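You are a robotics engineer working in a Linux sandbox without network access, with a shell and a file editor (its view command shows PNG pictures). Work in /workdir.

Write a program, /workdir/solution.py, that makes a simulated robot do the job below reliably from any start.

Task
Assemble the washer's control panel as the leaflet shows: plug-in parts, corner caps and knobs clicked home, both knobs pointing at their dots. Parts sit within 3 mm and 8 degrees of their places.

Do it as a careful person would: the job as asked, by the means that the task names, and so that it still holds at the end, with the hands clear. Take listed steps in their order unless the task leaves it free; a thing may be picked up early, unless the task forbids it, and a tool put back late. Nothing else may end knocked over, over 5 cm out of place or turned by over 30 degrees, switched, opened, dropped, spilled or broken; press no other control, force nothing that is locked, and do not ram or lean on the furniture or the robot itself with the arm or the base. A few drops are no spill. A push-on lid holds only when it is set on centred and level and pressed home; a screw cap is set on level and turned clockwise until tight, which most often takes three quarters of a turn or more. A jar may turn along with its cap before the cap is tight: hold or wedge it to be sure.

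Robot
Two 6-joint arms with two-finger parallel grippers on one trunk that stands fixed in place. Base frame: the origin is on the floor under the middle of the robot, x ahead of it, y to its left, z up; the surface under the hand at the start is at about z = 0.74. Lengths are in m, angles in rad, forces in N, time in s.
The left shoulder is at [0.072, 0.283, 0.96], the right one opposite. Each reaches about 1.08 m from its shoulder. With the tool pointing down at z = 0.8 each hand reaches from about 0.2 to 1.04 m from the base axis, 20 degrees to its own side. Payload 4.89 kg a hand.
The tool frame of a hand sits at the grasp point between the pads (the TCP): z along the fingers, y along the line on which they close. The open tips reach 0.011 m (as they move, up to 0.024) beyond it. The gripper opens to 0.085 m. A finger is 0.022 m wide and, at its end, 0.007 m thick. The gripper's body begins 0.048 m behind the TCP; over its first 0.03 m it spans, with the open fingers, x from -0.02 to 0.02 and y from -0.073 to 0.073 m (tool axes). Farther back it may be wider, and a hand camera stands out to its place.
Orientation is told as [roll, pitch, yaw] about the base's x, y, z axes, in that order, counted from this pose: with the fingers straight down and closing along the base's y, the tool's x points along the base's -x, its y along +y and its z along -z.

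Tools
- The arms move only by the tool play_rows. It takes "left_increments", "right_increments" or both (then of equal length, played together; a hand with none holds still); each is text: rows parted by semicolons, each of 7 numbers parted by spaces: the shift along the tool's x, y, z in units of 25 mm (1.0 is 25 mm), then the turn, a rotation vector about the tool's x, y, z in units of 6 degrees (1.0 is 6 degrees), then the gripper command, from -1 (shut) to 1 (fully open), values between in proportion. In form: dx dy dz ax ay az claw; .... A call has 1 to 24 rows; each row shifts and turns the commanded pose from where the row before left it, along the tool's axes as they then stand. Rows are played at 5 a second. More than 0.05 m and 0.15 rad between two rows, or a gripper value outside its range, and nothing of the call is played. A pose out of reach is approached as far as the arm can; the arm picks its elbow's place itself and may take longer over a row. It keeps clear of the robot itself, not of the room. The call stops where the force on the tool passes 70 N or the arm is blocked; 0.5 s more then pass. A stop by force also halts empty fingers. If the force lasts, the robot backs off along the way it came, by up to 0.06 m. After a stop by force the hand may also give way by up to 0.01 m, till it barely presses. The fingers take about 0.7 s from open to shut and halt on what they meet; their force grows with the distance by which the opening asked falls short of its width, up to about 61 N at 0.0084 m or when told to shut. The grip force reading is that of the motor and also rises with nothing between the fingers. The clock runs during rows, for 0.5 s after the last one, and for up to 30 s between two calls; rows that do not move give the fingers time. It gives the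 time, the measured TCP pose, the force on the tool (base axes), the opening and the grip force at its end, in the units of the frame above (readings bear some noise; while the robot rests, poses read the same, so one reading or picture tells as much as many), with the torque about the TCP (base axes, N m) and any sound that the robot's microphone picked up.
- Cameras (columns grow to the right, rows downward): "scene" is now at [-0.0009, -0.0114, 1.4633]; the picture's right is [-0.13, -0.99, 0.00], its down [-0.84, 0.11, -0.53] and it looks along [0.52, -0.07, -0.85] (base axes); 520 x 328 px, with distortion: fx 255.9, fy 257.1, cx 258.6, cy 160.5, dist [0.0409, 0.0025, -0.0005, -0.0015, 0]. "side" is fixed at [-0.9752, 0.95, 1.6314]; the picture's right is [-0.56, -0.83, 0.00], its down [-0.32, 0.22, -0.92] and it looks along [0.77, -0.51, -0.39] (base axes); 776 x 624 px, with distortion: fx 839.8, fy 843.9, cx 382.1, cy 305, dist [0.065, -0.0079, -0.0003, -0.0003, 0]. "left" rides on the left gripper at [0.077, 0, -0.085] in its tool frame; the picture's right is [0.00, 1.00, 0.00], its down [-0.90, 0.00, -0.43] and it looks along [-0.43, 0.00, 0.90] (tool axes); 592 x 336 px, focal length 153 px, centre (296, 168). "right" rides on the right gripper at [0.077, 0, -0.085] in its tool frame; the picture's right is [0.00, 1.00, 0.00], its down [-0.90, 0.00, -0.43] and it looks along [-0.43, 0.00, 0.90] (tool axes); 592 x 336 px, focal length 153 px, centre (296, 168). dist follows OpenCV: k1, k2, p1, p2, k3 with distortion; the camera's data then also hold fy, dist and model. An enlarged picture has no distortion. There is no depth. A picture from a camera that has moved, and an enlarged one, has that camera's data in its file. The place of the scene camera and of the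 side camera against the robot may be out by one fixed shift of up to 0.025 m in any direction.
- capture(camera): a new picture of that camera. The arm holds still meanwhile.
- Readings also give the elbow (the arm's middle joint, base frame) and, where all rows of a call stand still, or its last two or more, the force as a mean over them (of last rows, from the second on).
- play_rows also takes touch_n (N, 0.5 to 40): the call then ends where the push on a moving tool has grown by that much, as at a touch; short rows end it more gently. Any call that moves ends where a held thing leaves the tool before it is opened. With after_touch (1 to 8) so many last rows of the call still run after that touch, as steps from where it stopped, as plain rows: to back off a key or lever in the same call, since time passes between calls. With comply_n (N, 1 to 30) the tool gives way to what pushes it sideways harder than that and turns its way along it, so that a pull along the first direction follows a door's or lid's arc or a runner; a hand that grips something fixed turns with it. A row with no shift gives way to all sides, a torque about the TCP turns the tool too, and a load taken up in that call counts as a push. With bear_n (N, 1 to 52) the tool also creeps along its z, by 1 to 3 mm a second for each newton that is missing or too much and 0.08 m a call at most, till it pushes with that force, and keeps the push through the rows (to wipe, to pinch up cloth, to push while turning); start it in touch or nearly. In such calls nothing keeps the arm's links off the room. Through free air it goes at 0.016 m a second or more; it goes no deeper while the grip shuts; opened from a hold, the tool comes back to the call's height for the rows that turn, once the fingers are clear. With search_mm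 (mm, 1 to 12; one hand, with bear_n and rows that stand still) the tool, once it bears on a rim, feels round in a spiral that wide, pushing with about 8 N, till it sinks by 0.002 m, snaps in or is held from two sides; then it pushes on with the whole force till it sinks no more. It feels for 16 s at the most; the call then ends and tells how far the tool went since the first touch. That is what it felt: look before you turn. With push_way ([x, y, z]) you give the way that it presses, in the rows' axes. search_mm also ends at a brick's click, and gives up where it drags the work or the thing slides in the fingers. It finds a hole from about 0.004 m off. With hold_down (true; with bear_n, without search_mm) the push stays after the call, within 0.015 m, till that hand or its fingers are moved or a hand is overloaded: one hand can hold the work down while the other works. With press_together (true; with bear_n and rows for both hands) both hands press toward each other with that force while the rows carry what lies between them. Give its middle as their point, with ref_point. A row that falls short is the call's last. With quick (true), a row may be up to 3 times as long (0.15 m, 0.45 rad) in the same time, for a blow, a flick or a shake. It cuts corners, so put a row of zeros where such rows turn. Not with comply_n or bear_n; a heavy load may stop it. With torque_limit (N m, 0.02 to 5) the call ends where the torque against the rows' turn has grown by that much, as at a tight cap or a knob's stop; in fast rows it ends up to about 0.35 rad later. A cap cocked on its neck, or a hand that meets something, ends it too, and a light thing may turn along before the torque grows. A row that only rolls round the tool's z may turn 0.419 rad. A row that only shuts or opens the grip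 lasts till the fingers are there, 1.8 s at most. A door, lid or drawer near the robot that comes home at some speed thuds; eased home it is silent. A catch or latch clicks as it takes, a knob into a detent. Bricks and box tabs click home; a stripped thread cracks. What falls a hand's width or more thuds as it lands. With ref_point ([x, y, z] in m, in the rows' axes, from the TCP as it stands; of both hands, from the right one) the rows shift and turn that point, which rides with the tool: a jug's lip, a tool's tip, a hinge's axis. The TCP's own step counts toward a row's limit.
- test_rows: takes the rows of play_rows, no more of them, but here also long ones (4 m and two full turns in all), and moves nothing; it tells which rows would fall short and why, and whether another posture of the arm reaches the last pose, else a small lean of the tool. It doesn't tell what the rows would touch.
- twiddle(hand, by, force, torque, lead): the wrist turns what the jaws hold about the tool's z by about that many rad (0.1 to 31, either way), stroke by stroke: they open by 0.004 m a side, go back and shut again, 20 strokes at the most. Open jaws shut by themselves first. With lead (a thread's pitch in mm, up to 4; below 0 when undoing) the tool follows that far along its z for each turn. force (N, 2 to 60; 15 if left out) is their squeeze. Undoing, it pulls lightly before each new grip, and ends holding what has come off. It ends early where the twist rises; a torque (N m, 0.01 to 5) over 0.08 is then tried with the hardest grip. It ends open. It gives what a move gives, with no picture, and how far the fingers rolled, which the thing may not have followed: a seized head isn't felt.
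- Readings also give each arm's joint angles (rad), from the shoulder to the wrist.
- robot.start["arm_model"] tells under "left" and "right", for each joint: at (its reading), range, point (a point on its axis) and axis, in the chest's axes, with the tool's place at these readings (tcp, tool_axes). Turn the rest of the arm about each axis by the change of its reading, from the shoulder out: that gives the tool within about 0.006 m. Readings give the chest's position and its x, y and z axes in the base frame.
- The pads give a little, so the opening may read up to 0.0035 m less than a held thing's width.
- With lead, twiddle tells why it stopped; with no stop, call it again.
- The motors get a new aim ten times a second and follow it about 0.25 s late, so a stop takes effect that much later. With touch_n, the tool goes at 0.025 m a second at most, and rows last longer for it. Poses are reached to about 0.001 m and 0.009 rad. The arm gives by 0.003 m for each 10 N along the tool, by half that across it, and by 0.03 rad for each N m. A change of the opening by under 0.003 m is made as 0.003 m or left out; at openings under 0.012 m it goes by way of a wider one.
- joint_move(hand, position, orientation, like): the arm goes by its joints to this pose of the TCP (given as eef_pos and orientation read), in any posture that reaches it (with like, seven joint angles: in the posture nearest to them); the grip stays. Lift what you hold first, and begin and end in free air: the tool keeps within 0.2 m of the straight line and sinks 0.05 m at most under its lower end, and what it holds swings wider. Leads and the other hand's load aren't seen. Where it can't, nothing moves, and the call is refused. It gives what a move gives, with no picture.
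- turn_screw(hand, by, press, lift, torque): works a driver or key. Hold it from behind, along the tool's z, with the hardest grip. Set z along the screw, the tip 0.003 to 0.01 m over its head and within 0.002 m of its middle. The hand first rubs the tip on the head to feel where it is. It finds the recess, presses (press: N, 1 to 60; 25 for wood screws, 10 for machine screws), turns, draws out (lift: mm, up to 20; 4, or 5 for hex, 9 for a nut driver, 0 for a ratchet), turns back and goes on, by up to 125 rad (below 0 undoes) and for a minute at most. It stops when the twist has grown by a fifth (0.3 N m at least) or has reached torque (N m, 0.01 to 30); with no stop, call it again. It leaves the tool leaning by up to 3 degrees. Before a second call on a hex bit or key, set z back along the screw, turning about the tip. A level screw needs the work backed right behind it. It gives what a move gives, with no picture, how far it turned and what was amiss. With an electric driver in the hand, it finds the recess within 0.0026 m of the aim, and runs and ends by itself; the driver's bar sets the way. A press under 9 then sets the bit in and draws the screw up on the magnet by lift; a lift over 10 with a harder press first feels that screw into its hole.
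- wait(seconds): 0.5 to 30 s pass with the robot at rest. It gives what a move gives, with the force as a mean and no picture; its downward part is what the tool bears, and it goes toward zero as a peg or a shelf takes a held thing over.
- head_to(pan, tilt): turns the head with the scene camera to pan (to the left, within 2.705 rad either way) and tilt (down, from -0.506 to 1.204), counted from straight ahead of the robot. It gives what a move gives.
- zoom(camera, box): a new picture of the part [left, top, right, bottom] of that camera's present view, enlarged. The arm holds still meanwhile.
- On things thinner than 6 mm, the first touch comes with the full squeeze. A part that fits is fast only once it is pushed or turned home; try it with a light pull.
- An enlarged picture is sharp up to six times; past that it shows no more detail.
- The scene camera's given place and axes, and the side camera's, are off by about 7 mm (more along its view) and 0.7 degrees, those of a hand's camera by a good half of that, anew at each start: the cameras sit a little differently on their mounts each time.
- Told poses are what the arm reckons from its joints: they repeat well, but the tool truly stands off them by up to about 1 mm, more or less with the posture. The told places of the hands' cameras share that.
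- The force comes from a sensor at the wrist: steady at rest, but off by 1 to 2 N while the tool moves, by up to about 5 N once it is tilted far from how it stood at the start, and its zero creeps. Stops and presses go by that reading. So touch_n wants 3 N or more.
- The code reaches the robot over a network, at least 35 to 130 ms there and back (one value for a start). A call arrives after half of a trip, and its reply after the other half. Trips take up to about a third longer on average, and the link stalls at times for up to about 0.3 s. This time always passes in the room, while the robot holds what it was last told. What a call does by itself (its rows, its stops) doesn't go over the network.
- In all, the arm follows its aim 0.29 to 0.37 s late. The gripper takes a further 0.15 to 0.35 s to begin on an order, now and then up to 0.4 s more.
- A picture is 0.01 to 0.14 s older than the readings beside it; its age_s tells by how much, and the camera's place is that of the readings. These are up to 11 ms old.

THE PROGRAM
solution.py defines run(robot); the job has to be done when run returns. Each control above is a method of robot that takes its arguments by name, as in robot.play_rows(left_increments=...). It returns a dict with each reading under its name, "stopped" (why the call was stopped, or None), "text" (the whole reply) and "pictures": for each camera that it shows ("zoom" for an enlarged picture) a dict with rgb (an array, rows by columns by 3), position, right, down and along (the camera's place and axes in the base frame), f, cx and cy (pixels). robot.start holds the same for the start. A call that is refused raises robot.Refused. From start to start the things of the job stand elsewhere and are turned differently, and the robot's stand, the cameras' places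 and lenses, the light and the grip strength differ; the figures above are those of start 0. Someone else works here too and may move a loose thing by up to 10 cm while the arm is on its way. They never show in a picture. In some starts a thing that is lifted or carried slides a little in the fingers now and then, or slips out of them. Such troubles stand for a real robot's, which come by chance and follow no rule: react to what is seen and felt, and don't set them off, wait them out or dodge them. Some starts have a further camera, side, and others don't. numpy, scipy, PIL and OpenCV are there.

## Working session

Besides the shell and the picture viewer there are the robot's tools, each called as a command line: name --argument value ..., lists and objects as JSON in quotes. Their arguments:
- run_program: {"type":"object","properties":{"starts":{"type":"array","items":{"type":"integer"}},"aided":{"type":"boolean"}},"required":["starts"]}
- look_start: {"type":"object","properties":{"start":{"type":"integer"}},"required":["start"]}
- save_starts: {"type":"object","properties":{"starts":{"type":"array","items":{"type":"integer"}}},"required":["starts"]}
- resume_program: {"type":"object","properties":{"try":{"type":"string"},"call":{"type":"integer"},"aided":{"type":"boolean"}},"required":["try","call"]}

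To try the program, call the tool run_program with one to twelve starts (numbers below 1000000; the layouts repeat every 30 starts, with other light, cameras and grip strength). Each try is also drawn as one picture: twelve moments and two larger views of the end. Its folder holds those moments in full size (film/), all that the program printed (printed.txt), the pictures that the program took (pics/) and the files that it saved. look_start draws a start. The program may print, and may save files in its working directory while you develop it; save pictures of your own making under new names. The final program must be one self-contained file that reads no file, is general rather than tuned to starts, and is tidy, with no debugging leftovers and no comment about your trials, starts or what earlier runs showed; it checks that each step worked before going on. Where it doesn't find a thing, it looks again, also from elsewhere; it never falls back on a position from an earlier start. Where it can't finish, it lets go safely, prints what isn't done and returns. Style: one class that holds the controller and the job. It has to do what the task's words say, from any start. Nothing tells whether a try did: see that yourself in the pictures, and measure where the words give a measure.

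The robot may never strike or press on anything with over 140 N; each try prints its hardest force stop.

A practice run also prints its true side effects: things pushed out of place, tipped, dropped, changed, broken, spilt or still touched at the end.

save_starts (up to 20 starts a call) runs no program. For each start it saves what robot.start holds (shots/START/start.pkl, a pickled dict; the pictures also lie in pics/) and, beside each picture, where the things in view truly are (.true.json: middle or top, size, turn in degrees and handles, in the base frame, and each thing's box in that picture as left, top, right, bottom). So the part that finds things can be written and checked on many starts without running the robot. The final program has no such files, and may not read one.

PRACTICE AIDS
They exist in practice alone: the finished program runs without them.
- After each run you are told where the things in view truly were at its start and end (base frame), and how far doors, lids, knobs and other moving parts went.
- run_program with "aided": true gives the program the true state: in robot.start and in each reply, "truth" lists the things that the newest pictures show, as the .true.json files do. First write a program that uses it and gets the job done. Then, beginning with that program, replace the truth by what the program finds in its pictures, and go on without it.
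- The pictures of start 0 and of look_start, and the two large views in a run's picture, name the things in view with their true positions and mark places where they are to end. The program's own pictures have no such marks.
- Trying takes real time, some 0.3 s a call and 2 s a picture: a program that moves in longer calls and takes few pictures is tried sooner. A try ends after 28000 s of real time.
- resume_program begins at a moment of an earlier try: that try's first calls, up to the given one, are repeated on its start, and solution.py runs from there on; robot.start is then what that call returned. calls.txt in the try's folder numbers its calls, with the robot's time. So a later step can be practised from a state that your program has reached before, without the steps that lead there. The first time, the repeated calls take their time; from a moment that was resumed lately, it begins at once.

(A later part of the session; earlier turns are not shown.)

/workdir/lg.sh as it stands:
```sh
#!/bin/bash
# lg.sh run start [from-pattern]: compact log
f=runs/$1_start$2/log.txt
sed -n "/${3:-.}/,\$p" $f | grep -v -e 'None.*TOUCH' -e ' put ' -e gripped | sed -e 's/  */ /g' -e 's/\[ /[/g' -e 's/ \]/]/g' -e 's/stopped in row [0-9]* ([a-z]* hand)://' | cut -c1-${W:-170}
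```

run_program --starts '[91,93,103,104,105,106,107,108,109,110,111,112]'

```text
start 91: the program ran to its end; ended at 1342 s after 882 calls; force stops 0; side effects: none; picture: runs/031_start91/film.png
truly, at the start (base frame, m): control board middle [0.588, 0.069, 0.768], turned 72.0 degrees; power button middle [0.352, -0.154, 0.756], turned -144.0 degrees; programme button middle [0.455, 0.024, 0.756], turned -33.0 degrees; programme button middle [0.318, -0.099, 0.756], turned 77.0 degrees; programme button middle [0.547, -0.196, 0.756], turned 70.0 degrees; programme button middle [0.567, -0.266, 0.756], turned -178.0 degrees; start button middle [0.373, -0.32, 0.756], turned 146.0 degrees; panel fascia middle [0.37, 0.1, 0.75], turned -90.0 degrees; motor relay middle [0.348, 0.53, 0.748], turned 70.0 degrees; pump relay middle [0.641, 0.439, 0.748], turned -167.0 degrees; valve relay middle [0.609, 0.284, 0.748], turned 156.0 degrees; fuse carrier middle [0.49, 0.511, 0.745], turned -88.0 degrees; display module middle [0.463, 0.374, 0.752], turned 78.0 degrees; round buzzer middle [0.454, 0.284, 0.749], turned 146.0 degrees; corner cap middle [0.555, 0.258, 0.748], turned -40.0 degrees; corner cap middle [0.653, 0.271, 0.748], turned -165.0 degrees
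truly, at the end (base frame, m): control board middle [0.534, 0.008, 0.768], turned 68.0 degrees; power button middle [0.528, -0.086, 0.774], turned -166.0 degrees; programme button middle [0.555, -0.02, 0.774], turned -15.0 degrees; programme button middle [0.541, -0.053, 0.774], turned 84.0 degrees; programme button middle [0.568, 0.014, 0.774], turned 111.0 degrees; programme button middle [0.582, 0.047, 0.774], turned -140.0 degrees; start button middle [0.595, 0.081, 0.774], turned 153.0 degrees; panel fascia middle [0.534, 0.008, 0.79], turned 68.0 degrees; motor relay middle [0.488, -0.04, 0.763], turned -112.0 degrees; pump relay middle [0.534, 0.075, 0.764], turned 70.0 degrees; valve relay middle [0.494, -0.107, 0.763], turned -112.0 degrees; fuse carrier middle [0.567, 0.081, 0.763], turned -112.0 degrees; display module middle [0.508, 0.019, 0.768], turned -113.0 degrees; round buzzer middle [0.585, 0.119, 0.762], turned 119.0 degrees; corner cap middle [0.448, -0.104, 0.792], turned -92.0 degrees; corner cap middle [0.62, 0.12, 0.792], turned 173.0 degrees
yellow relay: the board is no longer where it was
buzzer: it slipped out of the fingers
fascia: it slipped out of the fingers
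knob: it slipped out of the fingers
The panel is assembled.

start 93: the program ran to its end; ended at 1606 s after 975 calls; force stops 1, the hardest at 70 N; side effects: none; picture: runs/031_start93/film.png
truly, at the start (base frame, m): control board middle [0.57, 0.0, 0.768], turned -90.0 degrees; power button middle [0.678, -0.199, 0.756], turned -84.0 degrees; programme button middle [0.435, -0.263, 0.756], turned -154.0 degrees; programme button middle [0.656, -0.077, 0.756], turned -91.0 degrees; programme button middle [0.59, -0.386, 0.756], turned -175.0 degrees; programme button middle [0.412, -0.2, 0.756], turned -74.0 degrees; start button middle [0.536, -0.42, 0.756], turned 147.0 degrees; panel fascia middle [0.424, 0.029, 0.75], turned -97.0 degrees; motor relay middle [0.743, 0.348, 0.748], turned -4.0 degrees; pump relay middle [0.676, -0.036, 0.748], turned -87.0 degrees; valve relay middle [0.574, 0.389, 0.748], turned -129.0 degrees; fuse carrier middle [0.528, 0.321, 0.745], turned -13.0 degrees; display module middle [0.56, 0.248, 0.752], turned 20.0 degrees; round buzzer middle [0.54, 0.178, 0.749], turned 93.0 degrees; corner cap middle [0.651, 0.169, 0.748], turned -117.0 degrees; corner cap middle [0.397, 0.243, 0.748], turned -123.0 degrees
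truly, at the end (base frame, m): control board middle [0.57, 0.0, 0.768], turned -90.0 degrees; power button middle [0.54, 0.09, 0.774], turned -1.0 degrees; programme button middle [0.54, 0.018, 0.774], turned -94.0 degrees; programme button middle [0.539, -0.054, 0.774], turned -120.0 degrees; programme button middle [0.54, -0.018, 0.774], turned -115.0 degrees; programme button middle [0.54, 0.054, 0.774], turned -14.0 degrees; start button middle [0.54, -0.09, 0.774], turned -153.0 degrees; panel fascia middle [0.57, 0.0, 0.79], turned -91.0 degrees; motor relay middle [0.594, 0.062, 0.764], turned -91.0 degrees; pump relay middle [0.593, -0.062, 0.763], turned 90.0 degrees; valve relay middle [0.564, 0.122, 0.763], turned 89.0 degrees; fuse carrier middle [0.565, -0.08, 0.763], turned -90.0 degrees; display module middle [0.598, 0.0, 0.768], turned -91.0 degrees; round buzzer middle [0.563, -0.122, 0.762], turned 145.0 degrees; corner cap middle [0.608, 0.136, 0.792], turned -147.0 degrees; corner cap middle [0.607, -0.136, 0.792], turned -170.0 degrees
orange relay: it slipped out of the fingers
buzzer: it slipped out of the fingers
red button: it is no longer where it was
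corner cap: it slipped out of the fingers
knob: it slipped out of the fingers
knob: the fingers did not close on it
The panel is assembled.

start 103: the program ran to its end; ended at 1547 s after 980 calls; force stops 0; side effects: none; picture: runs/031_start103/film.png
truly, at the start (base frame, m): control board middle [0.463, 0.056, 0.768], turned -89.0 degrees; power button middle [0.655, -0.14, 0.756], turned -6.0 degrees; programme button middle [0.603, -0.236, 0.756], turned 25.0 degrees; programme button middle [0.243, -0.154, 0.756], turned 59.0 degrees; programme button middle [0.473, -0.166, 0.756], turned -121.0 degrees; programme button middle [0.508, -0.284, 0.756], turned -90.0 degrees; start button middle [0.535, -0.404, 0.756], turned 82.0 degrees; panel fascia middle [0.315, 0.061, 0.75], turned -96.0 degrees; motor relay middle [0.61, 0.062, 0.748], turned -112.0 degrees; pump relay middle [0.501, 0.282, 0.748], turned -27.0 degrees; valve relay middle [0.546, 0.123, 0.748], turned 99.0 degrees; fuse carrier middle [0.344, 0.289, 0.745], turned -106.0 degrees; display module middle [0.356, 0.444, 0.752], turned 83.0 degrees; round buzzer middle [0.573, 0.452, 0.749], turned -108.0 degrees; corner cap middle [0.562, 0.173, 0.748], turned -50.0 degrees; corner cap middle [0.256, 0.255, 0.748], turned -84.0 degrees
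truly, at the end (base frame, m): control board middle [0.462, 0.057, 0.768], turned -89.0 degrees; power button middle [0.43, 0.146, 0.774], turned 17.0 degrees; programme button middle [0.431, 0.11, 0.774], turned 86.0 degrees; programme button middle [0.432, 0.074, 0.774], turned 75.0 degrees; programme button middle [0.433, 0.002, 0.774], turned -150.0 degrees; programme button middle [0.432, 0.039, 0.774], turned -29.0 degrees; start button middle [0.434, -0.034, 0.774], turned 112.0 degrees; panel fascia middle [0.462, 0.056, 0.79], turned -89.0 degrees; motor relay middle [0.485, 0.119, 0.763], turned 90.0 degrees; pump relay middle [0.487, -0.005, 0.764], turned -89.0 degrees; valve relay middle [0.453, 0.178, 0.763], turned 91.0 degrees; display module middle [0.49, 0.057, 0.768], turned 91.0 degrees; round buzzer middle [0.458, -0.065, 0.762], turned 26.0 degrees; corner cap middle [0.502, -0.079, 0.792], turned -76.0 degrees; corner cap middle [0.426, -0.08, 0.792], turned -111.0 degrees; corner cap middle [0.497, 0.193, 0.792], turned -127.0 degrees
buzzer: it is no longer where it was
buzzer: it slipped out of the fingers
display: it slipped out of the fingers
red button: it slipped out of the fingers
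corner cap: it slipped out of the fingers
knob: it slipped out of the fingers
The panel is assembled.

start 104: the program ran to its end; ended at 1863 s after 1084 calls; force stops 0; side effects: none; picture: runs/031_start104/film.png
truly, at the start (base frame, m): control board middle [0.501, 0.092, 0.768], turned -114.0 degrees; power button middle [0.615, -0.244, 0.756], turned -119.0 degrees; programme button middle [0.537, -0.093, 0.756], turned 86.0 degrees; programme button middle [0.382, -0.223, 0.756], turned 143.0 degrees; programme button middle [0.309, -0.269, 0.756], turned 37.0 degrees; programme button middle [0.625, -0.163, 0.756], turned -49.0 degrees; start button middle [0.458, -0.168, 0.756], turned -28.0 degrees; panel fascia middle [0.291, 0.095, 0.75], turned -87.0 degrees; motor relay middle [0.563, 0.362, 0.748], turned -164.0 degrees; pump relay middle [0.602, 0.279, 0.748], turned 106.0 degrees; valve relay middle [0.372, 0.379, 0.748], turned -152.0 degrees; fuse carrier middle [0.326, 0.424, 0.745], turned -150.0 degrees; display module middle [0.433, 0.537, 0.752], turned -34.0 degrees; round buzzer middle [0.447, 0.356, 0.749], turned 56.0 degrees; corner cap middle [0.446, 0.291, 0.748], turned 146.0 degrees; corner cap middle [0.393, 0.328, 0.748], turned -81.0 degrees
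truly, at the end (base frame, m): control board middle [0.502, 0.091, 0.768], turned -114.0 degrees; power button middle [0.512, 0.185, 0.774], turned -84.0 degrees; programme button middle [0.497, 0.153, 0.774], turned 92.0 degrees; programme button middle [0.482, 0.12, 0.774], turned 166.0 degrees; programme button middle [0.452, 0.055, 0.774], turned 74.0 degrees; programme button middle [0.467, 0.087, 0.774], turned 3.0 degrees; start button middle [0.437, 0.022, 0.774], turned -52.0 degrees; panel fascia middle [0.502, 0.09, 0.79], turned -114.0 degrees; motor relay middle [0.549, 0.137, 0.763], turned -115.0 degrees; pump relay middle [0.498, 0.025, 0.763], turned -115.0 degrees; valve relay middle [0.547, 0.205, 0.763], turned -114.0 degrees; fuse carrier middle [0.465, 0.02, 0.763], turned 66.0 degrees; display module middle [0.527, 0.079, 0.768], turned -114.0 degrees; round buzzer middle [0.446, -0.017, 0.762], turned 141.0 degrees; corner cap middle [0.411, -0.017, 0.792], turned 121.0 degrees; corner cap middle [0.592, 0.199, 0.792], turned -76.0 degrees
buzzer: it slipped out of the fingers
fuse: it slipped out of the fingers
display: it slipped out of the fingers
display: it is no longer where it was
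white button: it slipped out of the fingers
white button: it slipped out of the fingers
knob: it slipped out of the fingers
The panel is assembled.

start 105: the program ran to its end; ended at 1289 s after 823 calls; force stops 0; side effects: none; picture: runs/031_start105/film.png
truly, at the start (base frame, m): control board middle [0.59, 0.017, 0.768], turned -87.0 degrees; power button middle [0.659, -0.329, 0.756], turned -87.0 degrees; programme button middle [0.698, -0.215, 0.756], turned 61.0 degrees; programme button middle [0.745, -0.349, 0.756], turned 75.0 degrees; programme button middle [0.534, -0.28, 0.756], turned -41.0 degrees; programme button middle [0.708, -0.04, 0.756], turned -153.0 degrees; start button middle [0.357, -0.195, 0.756], turned 126.0 degrees; panel fascia middle [0.41, 0.002, 0.75], turned 88.0 degrees; motor relay middle [0.473, 0.23, 0.748], turned 176.0 degrees; pump relay middle [0.381, 0.32, 0.748], turned -35.0 degrees; valve relay middle [0.372, 0.2, 0.748], turned 53.0 degrees; fuse carrier middle [0.665, 0.231, 0.745], turned -42.0 degrees; display module middle [0.662, 0.307, 0.752], turned 66.0 degrees; round buzzer middle [0.426, 0.336, 0.749], turned -83.0 degrees; corner cap middle [0.587, 0.212, 0.748], turned -173.0 degrees; corner cap middle [0.547, 0.302, 0.748], turned 128.0 degrees
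truly, at the end (base frame, m): control board middle [0.591, 0.016, 0.768], turned -87.0 degrees; power button middle [0.556, 0.105, 0.774], turned -94.0 degrees; programme button middle [0.564, -0.039, 0.774], turned 64.0 degrees; programme button middle [0.558, 0.069, 0.774], turned 138.0 degrees; programme button middle [0.562, -0.003, 0.774], turned 22.0 degrees; programme button middle [0.56, 0.033, 0.774], turned -149.0 degrees; start button middle [0.566, -0.075, 0.774], turned 130.0 degrees; panel fascia middle [0.591, 0.016, 0.79], turned -87.0 degrees; motor relay middle [0.611, 0.08, 0.763], turned -87.0 degrees; pump relay middle [0.619, -0.044, 0.763], turned 94.0 degrees; valve relay middle [0.578, 0.138, 0.763], turned -87.0 degrees; fuse carrier middle [0.592, -0.064, 0.763], turned 94.0 degrees; display module middle [0.619, 0.018, 0.768], turned 94.0 degrees; round buzzer middle [0.592, -0.106, 0.762], turned -104.0 degrees; corner cap middle [0.621, 0.154, 0.792], turned -139.0 degrees; corner cap middle [0.545, 0.15, 0.792], turned 108.0 degrees
buzzer: it slipped out of the fingers
red button: it slipped out of the fingers
fascia: it slipped out of the fingers
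corner cap: it slipped out of the fingers
The panel is assembled.

start 106: the program ran to its end; ended at 1554 s after 926 calls; force stops 0; side effects: none; picture: runs/031_start106/film.png
truly, at the start (base frame, m): control board middle [0.505, 0.07, 0.768], turned -91.0 degrees; power button middle [0.604, 0.011, 0.756], turned -97.0 degrees; programme button middle [0.417, -0.205, 0.756], turned 102.0 degrees; programme button middle [0.283, -0.111, 0.756], turned 51.0 degrees; programme button middle [0.604, -0.07, 0.756], turned 41.0 degrees; programme button middle [0.374, -0.204, 0.756], turned -102.0 degrees; start button middle [0.547, -0.312, 0.756], turned -55.0 degrees; panel fascia middle [0.362, 0.144, 0.75], turned -83.0 degrees; motor relay middle [0.6, 0.125, 0.748], turned -74.0 degrees; pump relay middle [0.591, 0.167, 0.748], turned 16.0 degrees; valve relay middle [0.572, 0.442, 0.748], turned 58.0 degrees; fuse carrier middle [0.247, 0.264, 0.745], turned 103.0 degrees; display module middle [0.731, 0.418, 0.752], turned -131.0 degrees; round buzzer middle [0.314, 0.449, 0.749], turned -73.0 degrees; corner cap middle [0.538, 0.308, 0.748], turned 116.0 degrees; corner cap middle [0.415, 0.346, 0.748], turned -149.0 degrees
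truly, at the end (base frame, m): control board middle [0.506, 0.071, 0.768], turned -91.0 degrees; power button middle [0.478, 0.162, 0.774], turned -99.0 degrees; programme button middle [0.477, 0.09, 0.774], turned -51.0 degrees; programme button middle [0.478, 0.126, 0.774], turned 79.0 degrees; programme button middle [0.476, 0.054, 0.774], turned 70.0 degrees; programme button middle [0.475, 0.018, 0.774], turned -104.0 degrees; start button middle [0.474, -0.018, 0.774], turned -26.0 degrees; panel fascia middle [0.505, 0.071, 0.79], turned -91.0 degrees; motor relay middle [0.531, 0.132, 0.763], turned -92.0 degrees; pump relay middle [0.529, 0.008, 0.764], turned -91.0 degrees; valve relay middle [0.503, 0.193, 0.763], turned 89.0 degrees; display module middle [0.534, 0.07, 0.768], turned -91.0 degrees; round buzzer middle [0.497, -0.051, 0.762], turned 180.0 degrees; corner cap middle [0.541, -0.066, 0.792], turned 85.0 degrees; corner cap middle [0.465, -0.064, 0.792], turned 179.0 degrees; corner cap middle [0.547, 0.206, 0.792], turned 152.0 degrees
orange relay: it slipped out of the fingers
blue relay: it slipped out of the fingers
buzzer: it slipped out of the fingers
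white button: it slipped out of the fingers
The panel is assembled.

start 107: the program ran to its end; ended at 1257 s after 815 calls; force stops 0; side effects: none; picture: runs/031_start107/film.png
truly, at the start (base frame, m): control board middle [0.525, 0.02, 0.768], turned -91.0 degrees; power button middle [0.704, -0.204, 0.756], turned 129.0 degrees; programme button middle [0.633, -0.014, 0.756], turned -119.0 degrees; programme button middle [0.589, -0.287, 0.756], turned 5.0 degrees; programme button middle [0.32, -0.287, 0.756], turned -64.0 degrees; programme button middle [0.576, -0.167, 0.756], turned -111.0 degrees; start button middle [0.356, -0.161, 0.756], turned 149.0 degrees; panel fascia middle [0.399, 0.036, 0.75], turned -90.0 degrees; motor relay middle [0.486, 0.432, 0.748], turned 29.0 degrees; pump relay middle [0.295, 0.184, 0.748], turned -154.0 degrees; valve relay middle [0.372, 0.358, 0.748], turned -40.0 degrees; fuse carrier middle [0.599, 0.399, 0.745], turned -74.0 degrees; display module middle [0.473, 0.372, 0.752], turned -108.0 degrees; round buzzer middle [0.547, 0.263, 0.749], turned -94.0 degrees; corner cap middle [0.4, 0.214, 0.748], turned 32.0 degrees; corner cap middle [0.335, 0.274, 0.748], turned 167.0 degrees
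truly, at the end (base frame, m): control board middle [0.525, 0.021, 0.768], turned -91.0 degrees; power button middle [0.497, 0.112, 0.774], turned 158.0 degrees; programme button middle [0.496, 0.039, 0.774], turned -90.0 degrees; programme button middle [0.495, 0.003, 0.774], turned 64.0 degrees; programme button middle [0.494, -0.032, 0.774], turned -65.0 degrees; programme button middle [0.496, 0.075, 0.774], turned -21.0 degrees; start button middle [0.493, -0.068, 0.774], turned 148.0 degrees; panel fascia middle [0.525, 0.021, 0.79], turned -91.0 degrees; motor relay middle [0.55, 0.082, 0.763], turned -91.0 degrees; pump relay middle [0.548, -0.042, 0.763], turned -91.0 degrees; valve relay middle [0.522, 0.143, 0.763], turned -91.0 degrees; fuse carrier middle [0.519, -0.059, 0.763], turned -91.0 degrees; display module middle [0.553, 0.02, 0.768], turned 89.0 degrees; round buzzer middle [0.517, -0.101, 0.762], turned -96.0 degrees; corner cap middle [0.49, 0.157, 0.792], turned 30.0 degrees; corner cap middle [0.56, -0.116, 0.792], turned 135.0 degrees
fascia: it slipped out of the fingers
The panel is assembled.

start 108: the program ran to its end; ended at 1446 s after 927 calls; force stops 0; side effects: none; picture: runs/031_start108/film.png
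truly, at the start (base frame, m): control board middle [0.535, 0.082, 0.768], turned -88.0 degrees; power button middle [0.655, -0.077, 0.756], turned 61.0 degrees; programme button middle [0.667, 0.004, 0.756], turned 101.0 degrees; programme button middle [0.508, -0.171, 0.756], turned -29.0 degrees; programme button middle [0.54, -0.265, 0.756], turned -179.0 degrees; programme button middle [0.476, -0.322, 0.756], turned -24.0 degrees; start button middle [0.333, -0.229, 0.756], turned -157.0 degrees; panel fascia middle [0.378, 0.028, 0.75], turned -101.0 degrees; motor relay middle [0.647, 0.224, 0.748], turned -114.0 degrees; pump relay middle [0.535, 0.307, 0.748], turned 53.0 degrees; valve relay middle [0.376, 0.356, 0.748], turned 4.0 degrees; fuse carrier middle [0.604, 0.303, 0.745], turned -109.0 degrees; display module middle [0.654, 0.104, 0.752], turned -51.0 degrees; round buzzer middle [0.605, 0.357, 0.749], turned 133.0 degrees; corner cap middle [0.388, 0.234, 0.748], turned -152.0 degrees; corner cap middle [0.545, 0.363, 0.748], turned -97.0 degrees
truly, at the end (base frame, m): control board middle [0.536, 0.082, 0.768], turned -89.0 degrees; power button middle [0.503, 0.171, 0.774], turned 62.0 degrees; programme button middle [0.507, 0.027, 0.774], turned 103.0 degrees; programme button middle [0.505, 0.136, 0.774], turned 33.0 degrees; programme button middle [0.506, 0.099, 0.774], turned -119.0 degrees; programme button middle [0.506, 0.063, 0.774], turned 38.0 degrees; start button middle [0.509, -0.009, 0.774], turned -126.0 degrees; panel fascia middle [0.536, 0.082, 0.79], turned -88.0 degrees; motor relay middle [0.558, 0.145, 0.763], turned -89.0 degrees; pump relay middle [0.562, 0.021, 0.763], turned -89.0 degrees; valve relay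 middle [0.527, 0.204, 0.764], turned 92.0 degrees; fuse carrier middle [0.534, 0.002, 0.763], turned 92.0 degrees; display module middle [0.564, 0.083, 0.768], turned -88.0 degrees; round buzzer middle [0.533, -0.04, 0.762], turned -167.0 degrees; corner cap middle [0.578, -0.053, 0.792], turned 166.0 degrees; corner cap middle [0.57, 0.219, 0.792], turned -96.0 degrees
buzzer: it is no longer where it was
buzzer: it slipped out of the fingers
fuse: it slipped out of the fingers
white button: it slipped out of the fingers
fascia: it slipped out of the fingers
corner cap: it slipped out of the fingers
knob: it slipped out of the fingers
The panel is assembled.

start 109: the program ran to its end; ended at 2022 s after 1235 calls; force stops 0; side effects: none; picture: runs/031_start109/film.png
truly, at the start (base frame, m): control board middle [0.454, 0.009, 0.768], turned -92.0 degrees; power button middle [0.581, 0.062, 0.756], turned -139.0 degrees; programme button middle [0.568, -0.138, 0.756], turned 155.0 degrees; programme button middle [0.36, -0.379, 0.756], turned -106.0 degrees; programme button middle [0.466, -0.229, 0.756], turned -26.0 degrees; programme button middle [0.283, -0.219, 0.756], turned 84.0 degrees; start button middle [0.518, -0.277, 0.756], turned -10.0 degrees; panel fascia middle [0.292, -0.003, 0.75], turned -95.0 degrees; motor relay middle [0.542, 0.188, 0.748], turned -4.0 degrees; pump relay middle [0.56, 0.342, 0.748], turned -53.0 degrees; valve relay middle [0.355, 0.42, 0.748], turned -81.0 degrees; fuse carrier middle [0.405, 0.254, 0.745], turned -150.0 degrees; display module middle [0.328, 0.264, 0.752], turned 164.0 degrees; round buzzer middle [0.513, 0.323, 0.749], turned 34.0 degrees; corner cap middle [0.355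, 0.19, 0.748], turned 7.0 degrees; corner cap middle [0.527, 0.247, 0.748], turned -90.0 degrees
truly, at the end (base frame, m): control board middle [0.455, 0.009, 0.768], turned -92.0 degrees; power button middle [0.428, 0.1, 0.774], turned -138.0 degrees; programme button middle [0.424, -0.008, 0.774], turned -177.0 degrees; programme button middle [0.423, -0.044, 0.774], turned -78.0 degrees; programme button middle [0.427, 0.064, 0.774], turned 43.0 degrees; programme button middle [0.425, 0.028, 0.774], turned 112.0 degrees; start button middle [0.421, -0.08, 0.774], turned 17.0 degrees; panel fascia middle [0.455, 0.009, 0.79], turned -92.0 degrees; motor relay middle [0.481, 0.07, 0.763], turned 88.0 degrees; pump relay middle [0.476, -0.054, 0.763], turned -93.0 degrees; valve relay middle [0.454, 0.131, 0.763], turned 88.0 degrees; fuse carrier middle [0.447, -0.071, 0.763], turned 88.0 degrees; display module middle [0.483, 0.008, 0.767], turned 87.0 degrees; round buzzer middle [0.444, -0.113, 0.762], turned 32.0 degrees; corner cap middle [0.498, 0.143, 0.792], turned 35.0 degrees; corner cap middle [0.487, -0.129, 0.792], turned -122.0 degrees
display: it slipped out of the fingers
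display: it slipped out of the fingers
display: it was not found
display: it is no longer where it was
display: it slipped out of the fingers
red button: it slipped out of the fingers
white button: it slipped out of the fingers
fascia: it slipped out of the fingers
fascia: it slipped out of the fingers
knob: it slipped out of the fingers
The panel is assembled.

start 110: the program ran to its end; ended at 1690 s after 984 calls; force stops 0; side effects: none; picture: runs/031_start110/film.png
truly, at the start (base frame, m): control board middle [0.48, 0.093, 0.768], turned -94.0 degrees; power button middle [0.293, -0.181, 0.756], turned -111.0 degrees; programme button middle [0.42, -0.297, 0.756], turned 77.0 degrees; programme button middle [0.295, -0.11, 0.756], turned 161.0 degrees; programme button middle [0.627, -0.272, 0.756], turned -29.0 degrees; programme button middle [0.42, -0.13, 0.756], turned -11.0 degrees; start button middle [0.622, -0.174, 0.756], turned 124.0 degrees; panel fascia middle [0.306, 0.115, 0.75], turned 84.0 degrees; motor relay middle [0.551, 0.536, 0.748], turned -76.0 degrees; pump relay middle [0.285, 0.37, 0.748], turned 44.0 degrees; valve relay middle [0.572, 0.325, 0.748], turned 178.0 degrees; fuse carrier middle [0.359, 0.496, 0.745], turned 58.0 degrees; display module middle [0.617, 0.08, 0.752], turned 154.0 degrees; round buzzer middle [0.622, 0.322, 0.749], turned 31.0 degrees; corner cap middle [0.533, 0.28, 0.748], turned 174.0 degrees; corner cap middle [0.467, 0.277, 0.748], turned -68.0 degrees
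truly, at the end (base frame, m): control board middle [0.48, 0.093, 0.768], turned -94.0 degrees; power button middle [0.457, 0.185, 0.774], turned -84.0 degrees; programme button middle [0.454, 0.149, 0.774], turned 133.0 degrees; programme button middle [0.452, 0.113, 0.775], turned 26.0 degrees; programme button middle [0.449, 0.077, 0.774], turned 15.0 degrees; start button middle [0.444, 0.005, 0.774], turned 150.0 degrees; panel fascia middle [0.33, 0.103, 0.778], turned -17.0 degrees; motor relay middle [0.509, 0.153, 0.763], turned 85.0 degrees; pump relay middle [0.5, 0.029, 0.763], turned -95.0 degrees; valve relay middle [0.483, 0.215, 0.763], turned -94.0 degrees; fuse carrier middle [0.471, 0.013, 0.763], turned 86.0 degrees; display module middle [0.508, 0.091, 0.769], turned -94.0 degrees; round buzzer middle [0.466, -0.028, 0.762], turned 27.0 degrees; corner cap middle [0.533, 0.28, 0.748], turned 174.0 degrees; corner cap middle [0.467, 0.277, 0.748], turned -68.0 degrees; corner cap middle [0.478, 0.354, 0.748], turned -34.0 degrees
fascia: it slipped out of the fingers
fascia: it was not found
fascia: it was not found
fascia: it was not found
fascia: it was not found
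fascia: it was not found
fascia: it was not found
Not done: fascia, corner cap, corner cap, corner cap, corner cap, knob, knob

start 111: the program ran to its end; ended at 2377 s after 1340 calls; force stops 0; side effects: none; picture: runs/031_start111/film.png
truly, at the start (base frame, m): control board middle [0.52, -0.05, 0.768], turned -90.0 degrees; power button middle [0.657, -0.051, 0.756], turned -86.0 degrees; programme button middle [0.41, -0.36, 0.756], turned -83.0 degrees; programme button middle [0.589, -0.39, 0.756], turned -147.0 degrees; programme button middle [0.576, -0.235, 0.756], turned -80.0 degrees; programme button middle [0.657, -0.133, 0.756], turned -70.0 degrees; start button middle [0.495, -0.45, 0.756], turned -83.0 degrees; panel fascia middle [0.342, -0.047, 0.75], turned -94.0 degrees; motor relay middle [0.619, 0.103, 0.748], turned -1.0 degrees; pump relay middle [0.544, 0.222, 0.748], turned -168.0 degrees; valve relay middle [0.477, 0.363, 0.748], turned -179.0 degrees; fuse carrier middle [0.462, 0.213, 0.745], turned -64.0 degrees; display module middle [0.645, 0.259, 0.752], turned -66.0 degrees; round buzzer middle [0.627, 0.17, 0.749], turned 114.0 degrees; corner cap middle [0.63, 0.062, 0.748], turned -118.0 degrees; corner cap middle [0.334, 0.288, 0.748], turned -81.0 degrees
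truly, at the end (base frame, m): control board middle [0.521, -0.05, 0.768], turned -90.0 degrees; power button middle [0.491, 0.04, 0.774], turned -44.0 degrees; programme button middle [0.491, 0.004, 0.774], turned -23.0 degrees; programme button middle [0.491, -0.032, 0.774], turned -87.0 degrees; programme button middle [0.491, -0.104, 0.774], turned -49.0 degrees; programme button middle [0.491, -0.068, 0.774], turned -11.0 degrees; start button middle [0.491, -0.14, 0.774], turned -22.0 degrees; panel fascia middle [0.521, -0.049, 0.79], turned -90.0 degrees; motor relay middle [0.545, 0.012, 0.763], turned 89.0 degrees; pump relay middle [0.545, -0.112, 0.763], turned 90.0 degrees; valve relay middle [0.515, 0.072, 0.763], turned 90.0 degrees; fuse carrier middle [0.517, -0.13, 0.763], turned 92.0 degrees; display module middle [0.549, -0.05, 0.767], turned -90.0 degrees; round buzzer middle [0.515, -0.172, 0.762], turned 96.0 degrees; corner cap middle [0.559, -0.186, 0.792], turned -108.0 degrees; corner cap middle [0.559, 0.086, 0.792], turned -110.0 degrees
yellow relay: it slipped out of the fingers
yellow relay: the fingers met something on their way down
yellow relay: the fingers did not close on it
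yellow relay: the fingers did not close on it
buzzer: it slipped out of the fingers
buzzer: no arm can take it from where it is
buzzer: no arm can take it from where it is
buzzer: no arm can take it from where it is
buzzer: no arm can take it from where it is
buzzer: no arm can take it from where it is
buzzer: no arm can take it from where it is
buzzer: no arm can take it from where it is
buzzer: no arm can take it from where it is
red button: it slipped out of the fingers
fascia: it slipped out of the fingers
corner cap: it slipped out of the fingers
corner cap: it slipped out of the fingers
knob: it slipped out of the fingers
The panel is assembled.

start 112: the program ran to its end; ended at 1616 s after 953 calls; force stops 0; side effects: none; picture: runs/031_start112/film.png
truly, at the start (base frame, m): control board middle [0.584, 0.107, 0.768], turned -92.0 degrees; power button middle [0.625, -0.153, 0.756], turned 38.0 degrees; programme button middle [0.679, -0.248, 0.756], turned 13.0 degrees; programme button middle [0.536, -0.174, 0.756], turned -101.0 degrees; programme button middle [0.39, -0.116, 0.756], turned -51.0 degrees; programme button middle [0.646, -0.324, 0.756], turned -74.0 degrees; start button middle [0.675, -0.03, 0.756], turned -80.0 degrees; panel fascia middle [0.42, 0.1, 0.75], turned -90.0 degrees; motor relay middle [0.54, 0.397, 0.748], turned 155.0 degrees; pump relay middle [0.332, 0.234, 0.748], turned -53.0 degrees; valve relay middle [0.339, 0.298, 0.748], turned -163.0 degrees; fuse carrier middle [0.346, 0.165, 0.745], turned 95.0 degrees; display module middle [0.693, 0.069, 0.752], turned 136.0 degrees; round buzzer middle [0.472, 0.389, 0.749], turned -41.0 degrees; corner cap middle [0.53, 0.303, 0.748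], turned -30.0 degrees; corner cap middle [0.529, 0.449, 0.748], turned -64.0 degrees
truly, at the end (base frame, m): control board middle [0.585, 0.107, 0.768], turned -92.0 degrees; power button middle [0.558, 0.198, 0.774], turned 67.0 degrees; programme button middle [0.556, 0.125, 0.774], turned 89.0 degrees; programme button middle [0.557, 0.162, 0.774], turned -61.0 degrees; programme button middle [0.555, 0.09, 0.774], turned -22.0 degrees; programme button middle [0.553, 0.054, 0.774], turned -76.0 degrees; start button middle [0.552, 0.017, 0.774], turned -81.0 degrees; panel fascia middle [0.586, 0.107, 0.79], turned -92.0 degrees; motor relay middle [0.611, 0.168, 0.763], turned -92.0 degrees; pump relay middle [0.607, 0.044, 0.763], turned -91.0 degrees; valve relay middle [0.582, 0.229, 0.763], turned -92.0 degrees; fuse carrier middle [0.579, 0.027, 0.763], turned 88.0 degrees; display module middle [0.613, 0.106, 0.768], turned -91.0 degrees; round buzzer middle [0.575, -0.015, 0.762], turned -8.0 degrees; corner cap middle [0.619, -0.03, 0.792], turned -31.0 degrees; corner cap middle [0.627, 0.242, 0.792], turned 123.0 degrees
yellow relay: it is no longer where it was
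buzzer: it slipped out of the fingers
white button: it slipped out of the fingers
white button: it slipped out of the fingers
fascia: it slipped out of the fingers
corner cap: it slipped out of the fingers
corner cap: it slipped out of the fingers
The panel is assembled.
```

```bash
cd /workdir; grep -n -B8 -A8 -E "~ .*(70|force on the tool passed|blocked)" runs/031_start93/log.txt | grep -v TOUCH | sed 's/  */ /g' | cut -c1-230 | head -40; echo; ./lg.sh 031 110 "PLAN fascia" | cut -c1-180 | head -24
```

```text
492-1435.0 c878 gripped 0.0308 53.0 [1.1, 1.9, 3.8]
494-1442.5 c880 put True [-0.8 0.6 0.2] [ 0.3 -0.1 0.1] 0.0308 [0.8, 0.9, -0.1]
495-1447.4 c885 examine knob 321 [(0.97, [0.9, 0.5, -0.0]), (0.6, [-0.9, -0.5, -0.0]), (0.23, [0.0, 0.0, -1.0]), (0.22, [0.0, -0.0, -1.0])]
496-1454.5 c887 mark 322 0.59 -0.078
497-1454.5 c887 PLAN knob plumb right [ 587.7 -225.9 755.7] [52.7 90.8 90.3] -> [ 571. -213.6 755.6] [87.8 23.3 23.3] score 16.0 w 31.0 +9.0
498-1463.0 c890 pick 323 0.85 194 [ 0.2 -0. -1.5] [ 0. 0.1 -0. ] 0.0408
499-1467.8 c893 down [0.7 0.6 0.4] [ 0. -0. 0.]
500:1469.9 c894 ~ None stopped in row 1 (right hand): the force on the tool passed its limit at 70 N (the readings are from after the stop); the commanded pose is now the measured one
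501-1469.9 c894 gripped 0.0 34.9 [2.3, 1.6, 6.1]
502-1469.9 c894 TROUBLE knob the fingers did not close on it
503-1487.8 c906 newcomer -0.11
504-1502.5 c913 inspect knob 329 3 0.81 [ 590.5 -231.3 755. ] [ 85.5 78. 112.6] [ 600. -227. 752.]
505-1502.5 c913 PLAN knob odd right [ 590.5 -231.3 755. ] [ 85.5 78. 112.6] -> [ 570.5 -231.3 755.5] [ 85.5 77.9 112.6] score 33.4 w 31.1 +6.5
506-1511.2 c915 pick 332 0.83 209 [-0.1 0. -0.3] [-0. -0. 0.] 0.0372
507-1514.9 c917 down [0.1 0.1 0.2] [ 0.2 0. -0. ]
508-1516.4 c918 gripped 0.0304 53.4 [0.9, 0.0, 0.2]

 839.9 c530 PLAN fascia plumb left [306.3 114.9 740.] [0. 0. 84.2] -> [480.3 92.7 780.] [-0. -0. -94.] score 11.3 w 12.0 +9.0
 845.6 c532 pick 195 0.96 316 [0.1 0.1 0.] [0. 0. 0.] 0.0213
 850.3 c535 down [0.8 -0.7 0.2] [-0.2 0.1 0.]
 852.0 c537 load 196 [0.96, 0.96, 0.96] 300 [0.2 0. 0.] [0.3 0.1 -0.]
 855.9 c538 DROP fascia [334.2 103.3 820.3] [-0. -0.3 -8.7] on board [-0.5 -146.5 80.3] [0.3 -0.3 85.3]
 857.6 c539 TROUBLE fascia it slipped out of the fingers
 892.7 c561 fascia 0.0 None
 892.7 c561 fascia False None
 895.9 c563 fascia 0.47 [0.33095648 0.09354634 0.76]
 899.8 c565 fascia 0.0 None
 903.4 c567 fascia 0.39 [0.74122367 0.1552043 0.74]
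 907.2 c569 fascia 0.0 None
 909.8 c571 fascia 0.0 None
 909.8 c571 fascia False None
 912.6 c573 fascia 0.0 None
 912.6 c573 fascia False None
 920.6 c576 fascia 0.5 [0.3326243 0.11149181 0.76]
 929.1 c579 fascia 0.0 None
 937.5 c583 fascia 0.0 None
 937.5 c583 fascia False None
 943.8 c586 fascia 0.0 None
 943.8 c586 fascia False None
 946.0 c588 fascia 0.0 None
 946.0 c588 fascia False None
```

```bash
cd /workdir && cat build.sh && wc -l src/*.py && cat src/p4_arm.py
```

```text
#!/bin/bash
# build.sh: the final program; build.sh dev [devfile...]: with hooks and logs
cd /workdir
if [ $# -gt 0 ]; then shift; cat src/p[0-9]_*.py dev/hooks.py "$@" > solution.py
else cat src/p[0-9]_*.py | grep -v -E '^\s*log\(|#dev$' > solution.py; fi
python3 -c "import ast;ast.parse(open('/workdir/solution.py').read())" && wc -l solution.py
  131 src/p1_shapes.py
  134 src/p2_models.py
  473 src/p3_vision.py
  186 src/p4_arm.py
  296 src/p5_control.py
  523 src/p6_job.py
 1743 total


# ---------------------------------------------------------------- the arms and the room they take

UPPER_ARM, FOREARM, SIDESTEP, WRIST, HAND, LINK_RADIUS = 0.425, 0.392, 0.134, 0.1, 0.242, 0.05
DOWN = np.diag([-1.0, 1.0, -1.0, 1.0])
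LENS = np.array([[0, -0.9029, -0.4299, 0.077], [1, 0, 0, 0], [0, -0.4299, 0.9029, -0.085], [0, 0, 0, 1]])
FRAME, FOCAL = np.array([592.0, 336.0]), 152.8
FULL_WIDTH, SLACK = 0.0852, 0.009
WIDE_SEARCH = dict(rows=(-0.3, -0.05, 0.2), columns=(-0.55, -0.18, 0.18, 0.55))


def tip_reach(width):
    """How far the fingertips stand beyond the TCP at this opening."""
    return np.sqrt(0.0575 ** 2 - (width / 2 - 0.0057) ** 2) - 0.0329


def hand_boxes(width):
    """The gripper as boxes in the tool frame: (low corner, high corner) for each."""
    h, t = width / 2 / MM, tip_reach(width) / MM
    finger = np.array([[-11, h, t - 37.5, 11, h + 7.5, t], [-7.5, h + 7.5, t - 37.5, 7.5, h + 13.5, t - 6],
                       [-20, h, t - 60, 20, min(h + 33, 73), t - 35]])
    other = finger[:, [0, 4, 2, 3, 1, 5]] * (1, -1, 1, 1, -1, 1)
    body = [[-21, -73, -90, 21, 73, -42], [-38, -45, -145, 38, 45, -88], [30, -16, -135, 107, 16, -85],
            [-59, -17, -131, -30, 17, -82]]
    return np.vstack([finger, other, body]).reshape(-1, 2, 3) * MM


def lowest(boxes, T):
    """The height of the lowest corner of boxes that ride with T."""
    return T[2, 3] + (boxes * T[2, :3]).min(1).sum(1).min()


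def finger_model(width):
    return [block(*box.mean(0)[:2], *box[:, 2], (box[1] - box[0])[:2], "finger") for box in hand_boxes(width)[:6] / MM]


def wrist_of(base, at, way):
    """For a tool at this place that points this way: the wrist's middle, the arm's heading, the way to the first
    wrist joint's side, and the way from that joint out to the wrist's middle."""
    wrist = at - HAND * way
    dx, dy = (wrist - base)[:2]
    pan = np.arctan2(dy, dx) + np.sign(base[1]) * np.arcsin(min(SIDESTEP / np.hypot(dx, dy), 1.0))
    ahead, left = np.array([np.cos(pan), np.sin(pan), 0.0]), np.array([-np.sin(pan), np.cos(pan), 0.0])
    return wrist, ahead, left * np.sign(base[1]), unit(np.cross(way, left))


def roll_of(base, T):
    """The angle of the last joint."""
    outward = wrist_of(base, T[:3, 3], T[:3, 2])[3]
    return np.arctan2(outward @ T[:3, 1], -outward @ T[:3, 0])


def tool_pose(base, at, way, roll):
    T, outward = pose(at), wrist_of(base, at, way)[3]
    T[:3, :3] = np.c_[-outward, np.cross(outward, way), way]
    return T @ pose(turn=(0, 0, roll))


def links(base, T):
    """The forearm and the wrist as pairs of end points, or None where the arm cannot take this pose."""
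    way = T[:3, 2]
    wrist, ahead, side, outward = wrist_of(base, T[:3, 3], way)
    joint = wrist - WRIST * outward
    out, up = (joint - base) @ ahead, (joint - base)[2]
    length = np.hypot(out, up)
    if out < 0.1 or np.hypot(out, max(up, 0.0)) < 0.168 or length > UPPER_ARM + FOREARM - 0.008:
        return None
    if abs(way @ side) > 0.9 or abs(roll_of(base, T)) > 2.98:
        return None
    lift = np.arctan2(up, out) + np.arccos((UPPER_ARM ** 2 + length ** 2 - FOREARM ** 2) / (2 * UPPER_ARM * length))
    chain = [base + UPPER_ARM * (np.cos(lift) * ahead + np.sin(lift) * UP), joint + SIDESTEP * side, joint, wrist,
             wrist + 0.1 * way]
    return np.array([chain[:-1], chain[1:]]).transpose(1, 0, 2)


def between(base, A, B, stride=0.045):
    """Tool poses from A (left out) to B, close enough for rows; the last joint never passes through its stop."""
    rolls = roll_of(base, A), roll_of(base, B)
    count = max(1, int(np.ceil(np.linalg.norm(B[:3, 3] - A[:3, 3]) / stride)))
    while True:
        poses = [tool_pose(base, A[:3, 3] * (1 - s) + B[:3, 3] * s, unit(A[:3, 2] * (1 - s) + B[:3, 2] * s),
                           rolls[0] * (1 - s) + rolls[1] * s) for s in np.arange(1, count + 1) / count]
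        cosine = min(np.trace(P[:3, :3].T @ Q[:3, :3]) / 2 - 0.5 for P, Q in zip([A] + poses, poses))
        turn = np.arccos(min(cosine, 1.0))
        if turn < 0.145 or count > 200:
            return poses
        count = int(count * turn / 0.14) + 1


def clearance(T, boxes, points, most=0.02):
    """The gap between boxes that ride with T and the points; below zero for a clash."""
    local = (points - T[:3, 3]) @ T[:3, :3]
    local = local[((local > boxes[:, 0].min(0) - most) & (local < boxes[:, 1].max(0) + most)).all(1)][:, None]
    outside = np.maximum(boxes[:, 0] - local, local - boxes[:, 1])
    return (np.linalg.norm(np.maximum(outside, 0), axis=2) + np.minimum(outside.max(2), 0)).min(initial=most)


def room(base, T, boxes, points):
    """The gap that the gripper's boxes and the arm keep to the points; below zero for a clash or out of reach."""
    chain = links(base, T)
    if chain is None or lowest(boxes, T) < TABLE_Z + 2 * MM:
        return -1.0
    x, y, z = np.vstack([chain[:, 1], T[:3, 3]]).T
    trunk, stand, other_arm = x < 0.12, (x < 0.22) & (z < 0.885), y * np.sign(base[1]) < 0.064 - 0.8 * x
    if (trunk | other_arm).any() or stand[:-1].any():
        return -1.0
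    gap = chain[..., 2].min() - LINK_RADIUS - TABLE_Z
    high = points[points[:, 2] > chain[..., 2].min() - LINK_RADIUS - 0.03]
    if len(high):
        run, to = chain[:, 1] - chain[:, 0], high[:, None] - chain[:, 0]
        along = np.clip((to * run).sum(2) / (run * run).sum(1), 0, 1)
        gap = min(gap, np.linalg.norm(to - along[..., None] * run, axis=2).min() - LINK_RADIUS)
    return min(gap, clearance(T, boxes, points))


def grasps(part, T):
    """Ways to take a part that rests at T: plumb, leaning, or at a slant that lets the hand tip it a quarter turn
    towards upright. Each has the tool's pose, the width between the fingers, how the part is turned afterwards and how
    far it then has to hover to keep the fingers off the table: a round one needs a deep grip."""
    level = T[:3, 0] if abs(T[2, 0]) < 0.5 else T[:3, 2]
    spot = shift(*middle_of(part, T)[:2], TABLE_Z) @ spin("z", np.degrees(np.arctan2(level[1], level[0])))
    spot = T if T[2, 2] > 0.5 else spot
    drum = part.round and abs(T[2, 2]) > 0.5
    found = []
    for heading in range(0, 360, 30 if drum else 90):
        F = spot @ spin("z", heading)
        length, width, height = part.size if drum else np.abs(F[:3, :3].T @ T[:3, :3]).round() @ part.size
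        if width > 0.06 or (part.round and abs(F[:3, 1] @ T[:3, 2]) > 0.5):
            continue
        ways = [("plumb", 0, 0), ("leaning", 30, 0), ("leaning", 30, 180)]
        if T[2, 2] < -0.5 or F[:3, 0] @ T[:3, 2] > 0.5:
            ways += [("tipping", 55, 0), ("tipping", 48, 0), ("tipping", 35, 180)]
        for style, slant, roll in ways:
            floor, back = 0.011 * np.sin(np.radians(slant)) + 3 * MM, 0.011 * np.cos(np.radians(slant)) + 3 * MM
            tip, after, hover = shift(z=max(floor, height - part.bite)), T, 0.0
            if style == "tipping":
                spare = max(back - length / 2 + 3 * MM, 0.0)
                hover = spare if part.round else 0.0
                tip = shift(spare - hover - 3 * MM, 0, max(floor, height / 2 - 3 * MM))
                after = F @ spin("y", -90) @ inverse(F) @ T
            tool = F @ tip @ spin("y", slant) @ DOWN @ spin("z", roll) @ shift(z=-tip_reach(width))
            found.append(Bag(style=style, tool=tool, way=-spot[:3, 2], width=width, slack=SLACK, margin=1.5 * MM,
                             cost=width / 50 + hover / 2, after=settled(part, after), hover=hover))
    return found


def odd_grasps(part, T, points, bases, random):
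    """Ways to take a part that lies anyhow among the points: a swarm of guesses closes in on those where the pads
    meet it from opposite sides, well within their edges, the fingers have room and the wrist is within reach."""
    middle, own = middle_of(part, T), apply(T, cloud(part.model, max(1.5 * MM, part.radius / 30)))
    floor = own[:, 2].min() + 2 * MM
    points = points[(np.linalg.norm(points - middle, axis=1) < 0.075) & (points[:, 2] > floor)]

    def judge(R, tips):
        x, y, z = np.float32(np.moveaxis((own - tips[:, None]) @ R, 2, 0))
        beyond = np.maximum(np.abs(x) - 11 * MM, z) + 1.5 * MM
        high, low = np.where(beyond < 2.5 * MM, [y, -y], -0.05).max(2)
        width, tips = high + low, tips + R[..., 1] * (high - low)[:, None] / 2
        bulge = np.where(beyond < 5 * MM, [y, -y], -0.05) - 0.2 * np.maximum(beyond, 0)
        weight = np.exp((bulge - bulge.max(2, keepdims=True)) / (0.3 * MM))
        beyond, x, z = ((weight * value).sum(2) / weight.sum(2) for value in (beyond, x, z))  # at the two contacts
        hold, skew = -beyond.max(0), np.hypot(x[0] - x[1], z[0] - z[1]) - 0.1 * width
        squares = (R[..., 1] @ T[:3, :3]) ** 2
        askew = np.sqrt(np.minimum(1 - squares.max(1), squares[:, 2] if part.round else 1).clip(0))
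        cost = np.maximum(skew, 0) + (np.abs(width - 0.035) - 0.027).clip(0) + (1 + R[:, 2, 2] + askew / 2) * 4 * MM
        reach = np.min([np.linalg.norm((tips - HAND * R[..., 2] - base)[:, :2], axis=1) for base in bases], axis=0)
        cost += 0.2 * (np.abs(reach - 0.58) - 0.27).clip(0)
        x, y, z = np.float32(np.moveaxis((points - tips[:, None]) @ R, 2, 0))
        x, y = np.abs(x), np.abs(y) - np.float32(width[:, None] / 2)
        gap = tips[:, 2] - floor - np.abs(R[:, 2, 0]) * 0.011 - np.abs(R[:, 2, 1]) * (width / 2 + 0.01)
        for side, back, front in hand_boxes(0.0)[:3, 1] - (0, 0, tip_reach(0.0)):
            outside = np.maximum(np.maximum(x - side, z - front), np.maximum(y - back - 1.5 * MM, -y))
            gap = np.minimum(gap, outside.min(1, initial=1.0))
        return gap.clip(max=3.5 * MM) + np.minimum(3 * hold, 0.7 * hold).clip(max=2 * MM) - cost, gap, width, tips

    found = []
    for _ in range(3):
        turns = Rotation.from_euler("xyz", random.normal((np.pi, 0, 0), (0.25, 0.35, 9), (1500, 3)))
        best = swarm(lambda R, tips, _: judge(R, tips)[0], turns, random.normal(middle, part.size.max() / 4, (1500, 3)),
                     0.012, np.geomspace(2 * MM, 0.3 * MM, 11), random)[:40:8]
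        for F, merit, gap, width, F[:3, 3] in zip(best, *judge(best[:, :3, :3], best[:, :3, 3])):
            found += [Bag(style="odd", tool=F @ spin("z", roll) @ shift(z=-tip_reach(width)), way=F[:3, 2], width=width,
                          slack=np.clip(gap + 1.5 * MM, 3 * MM, SLACK), margin=-MM, cost=-3 * merit,
                          after=settled(part, T), hover=0.0) for roll in (0, 180)]
    return found
```

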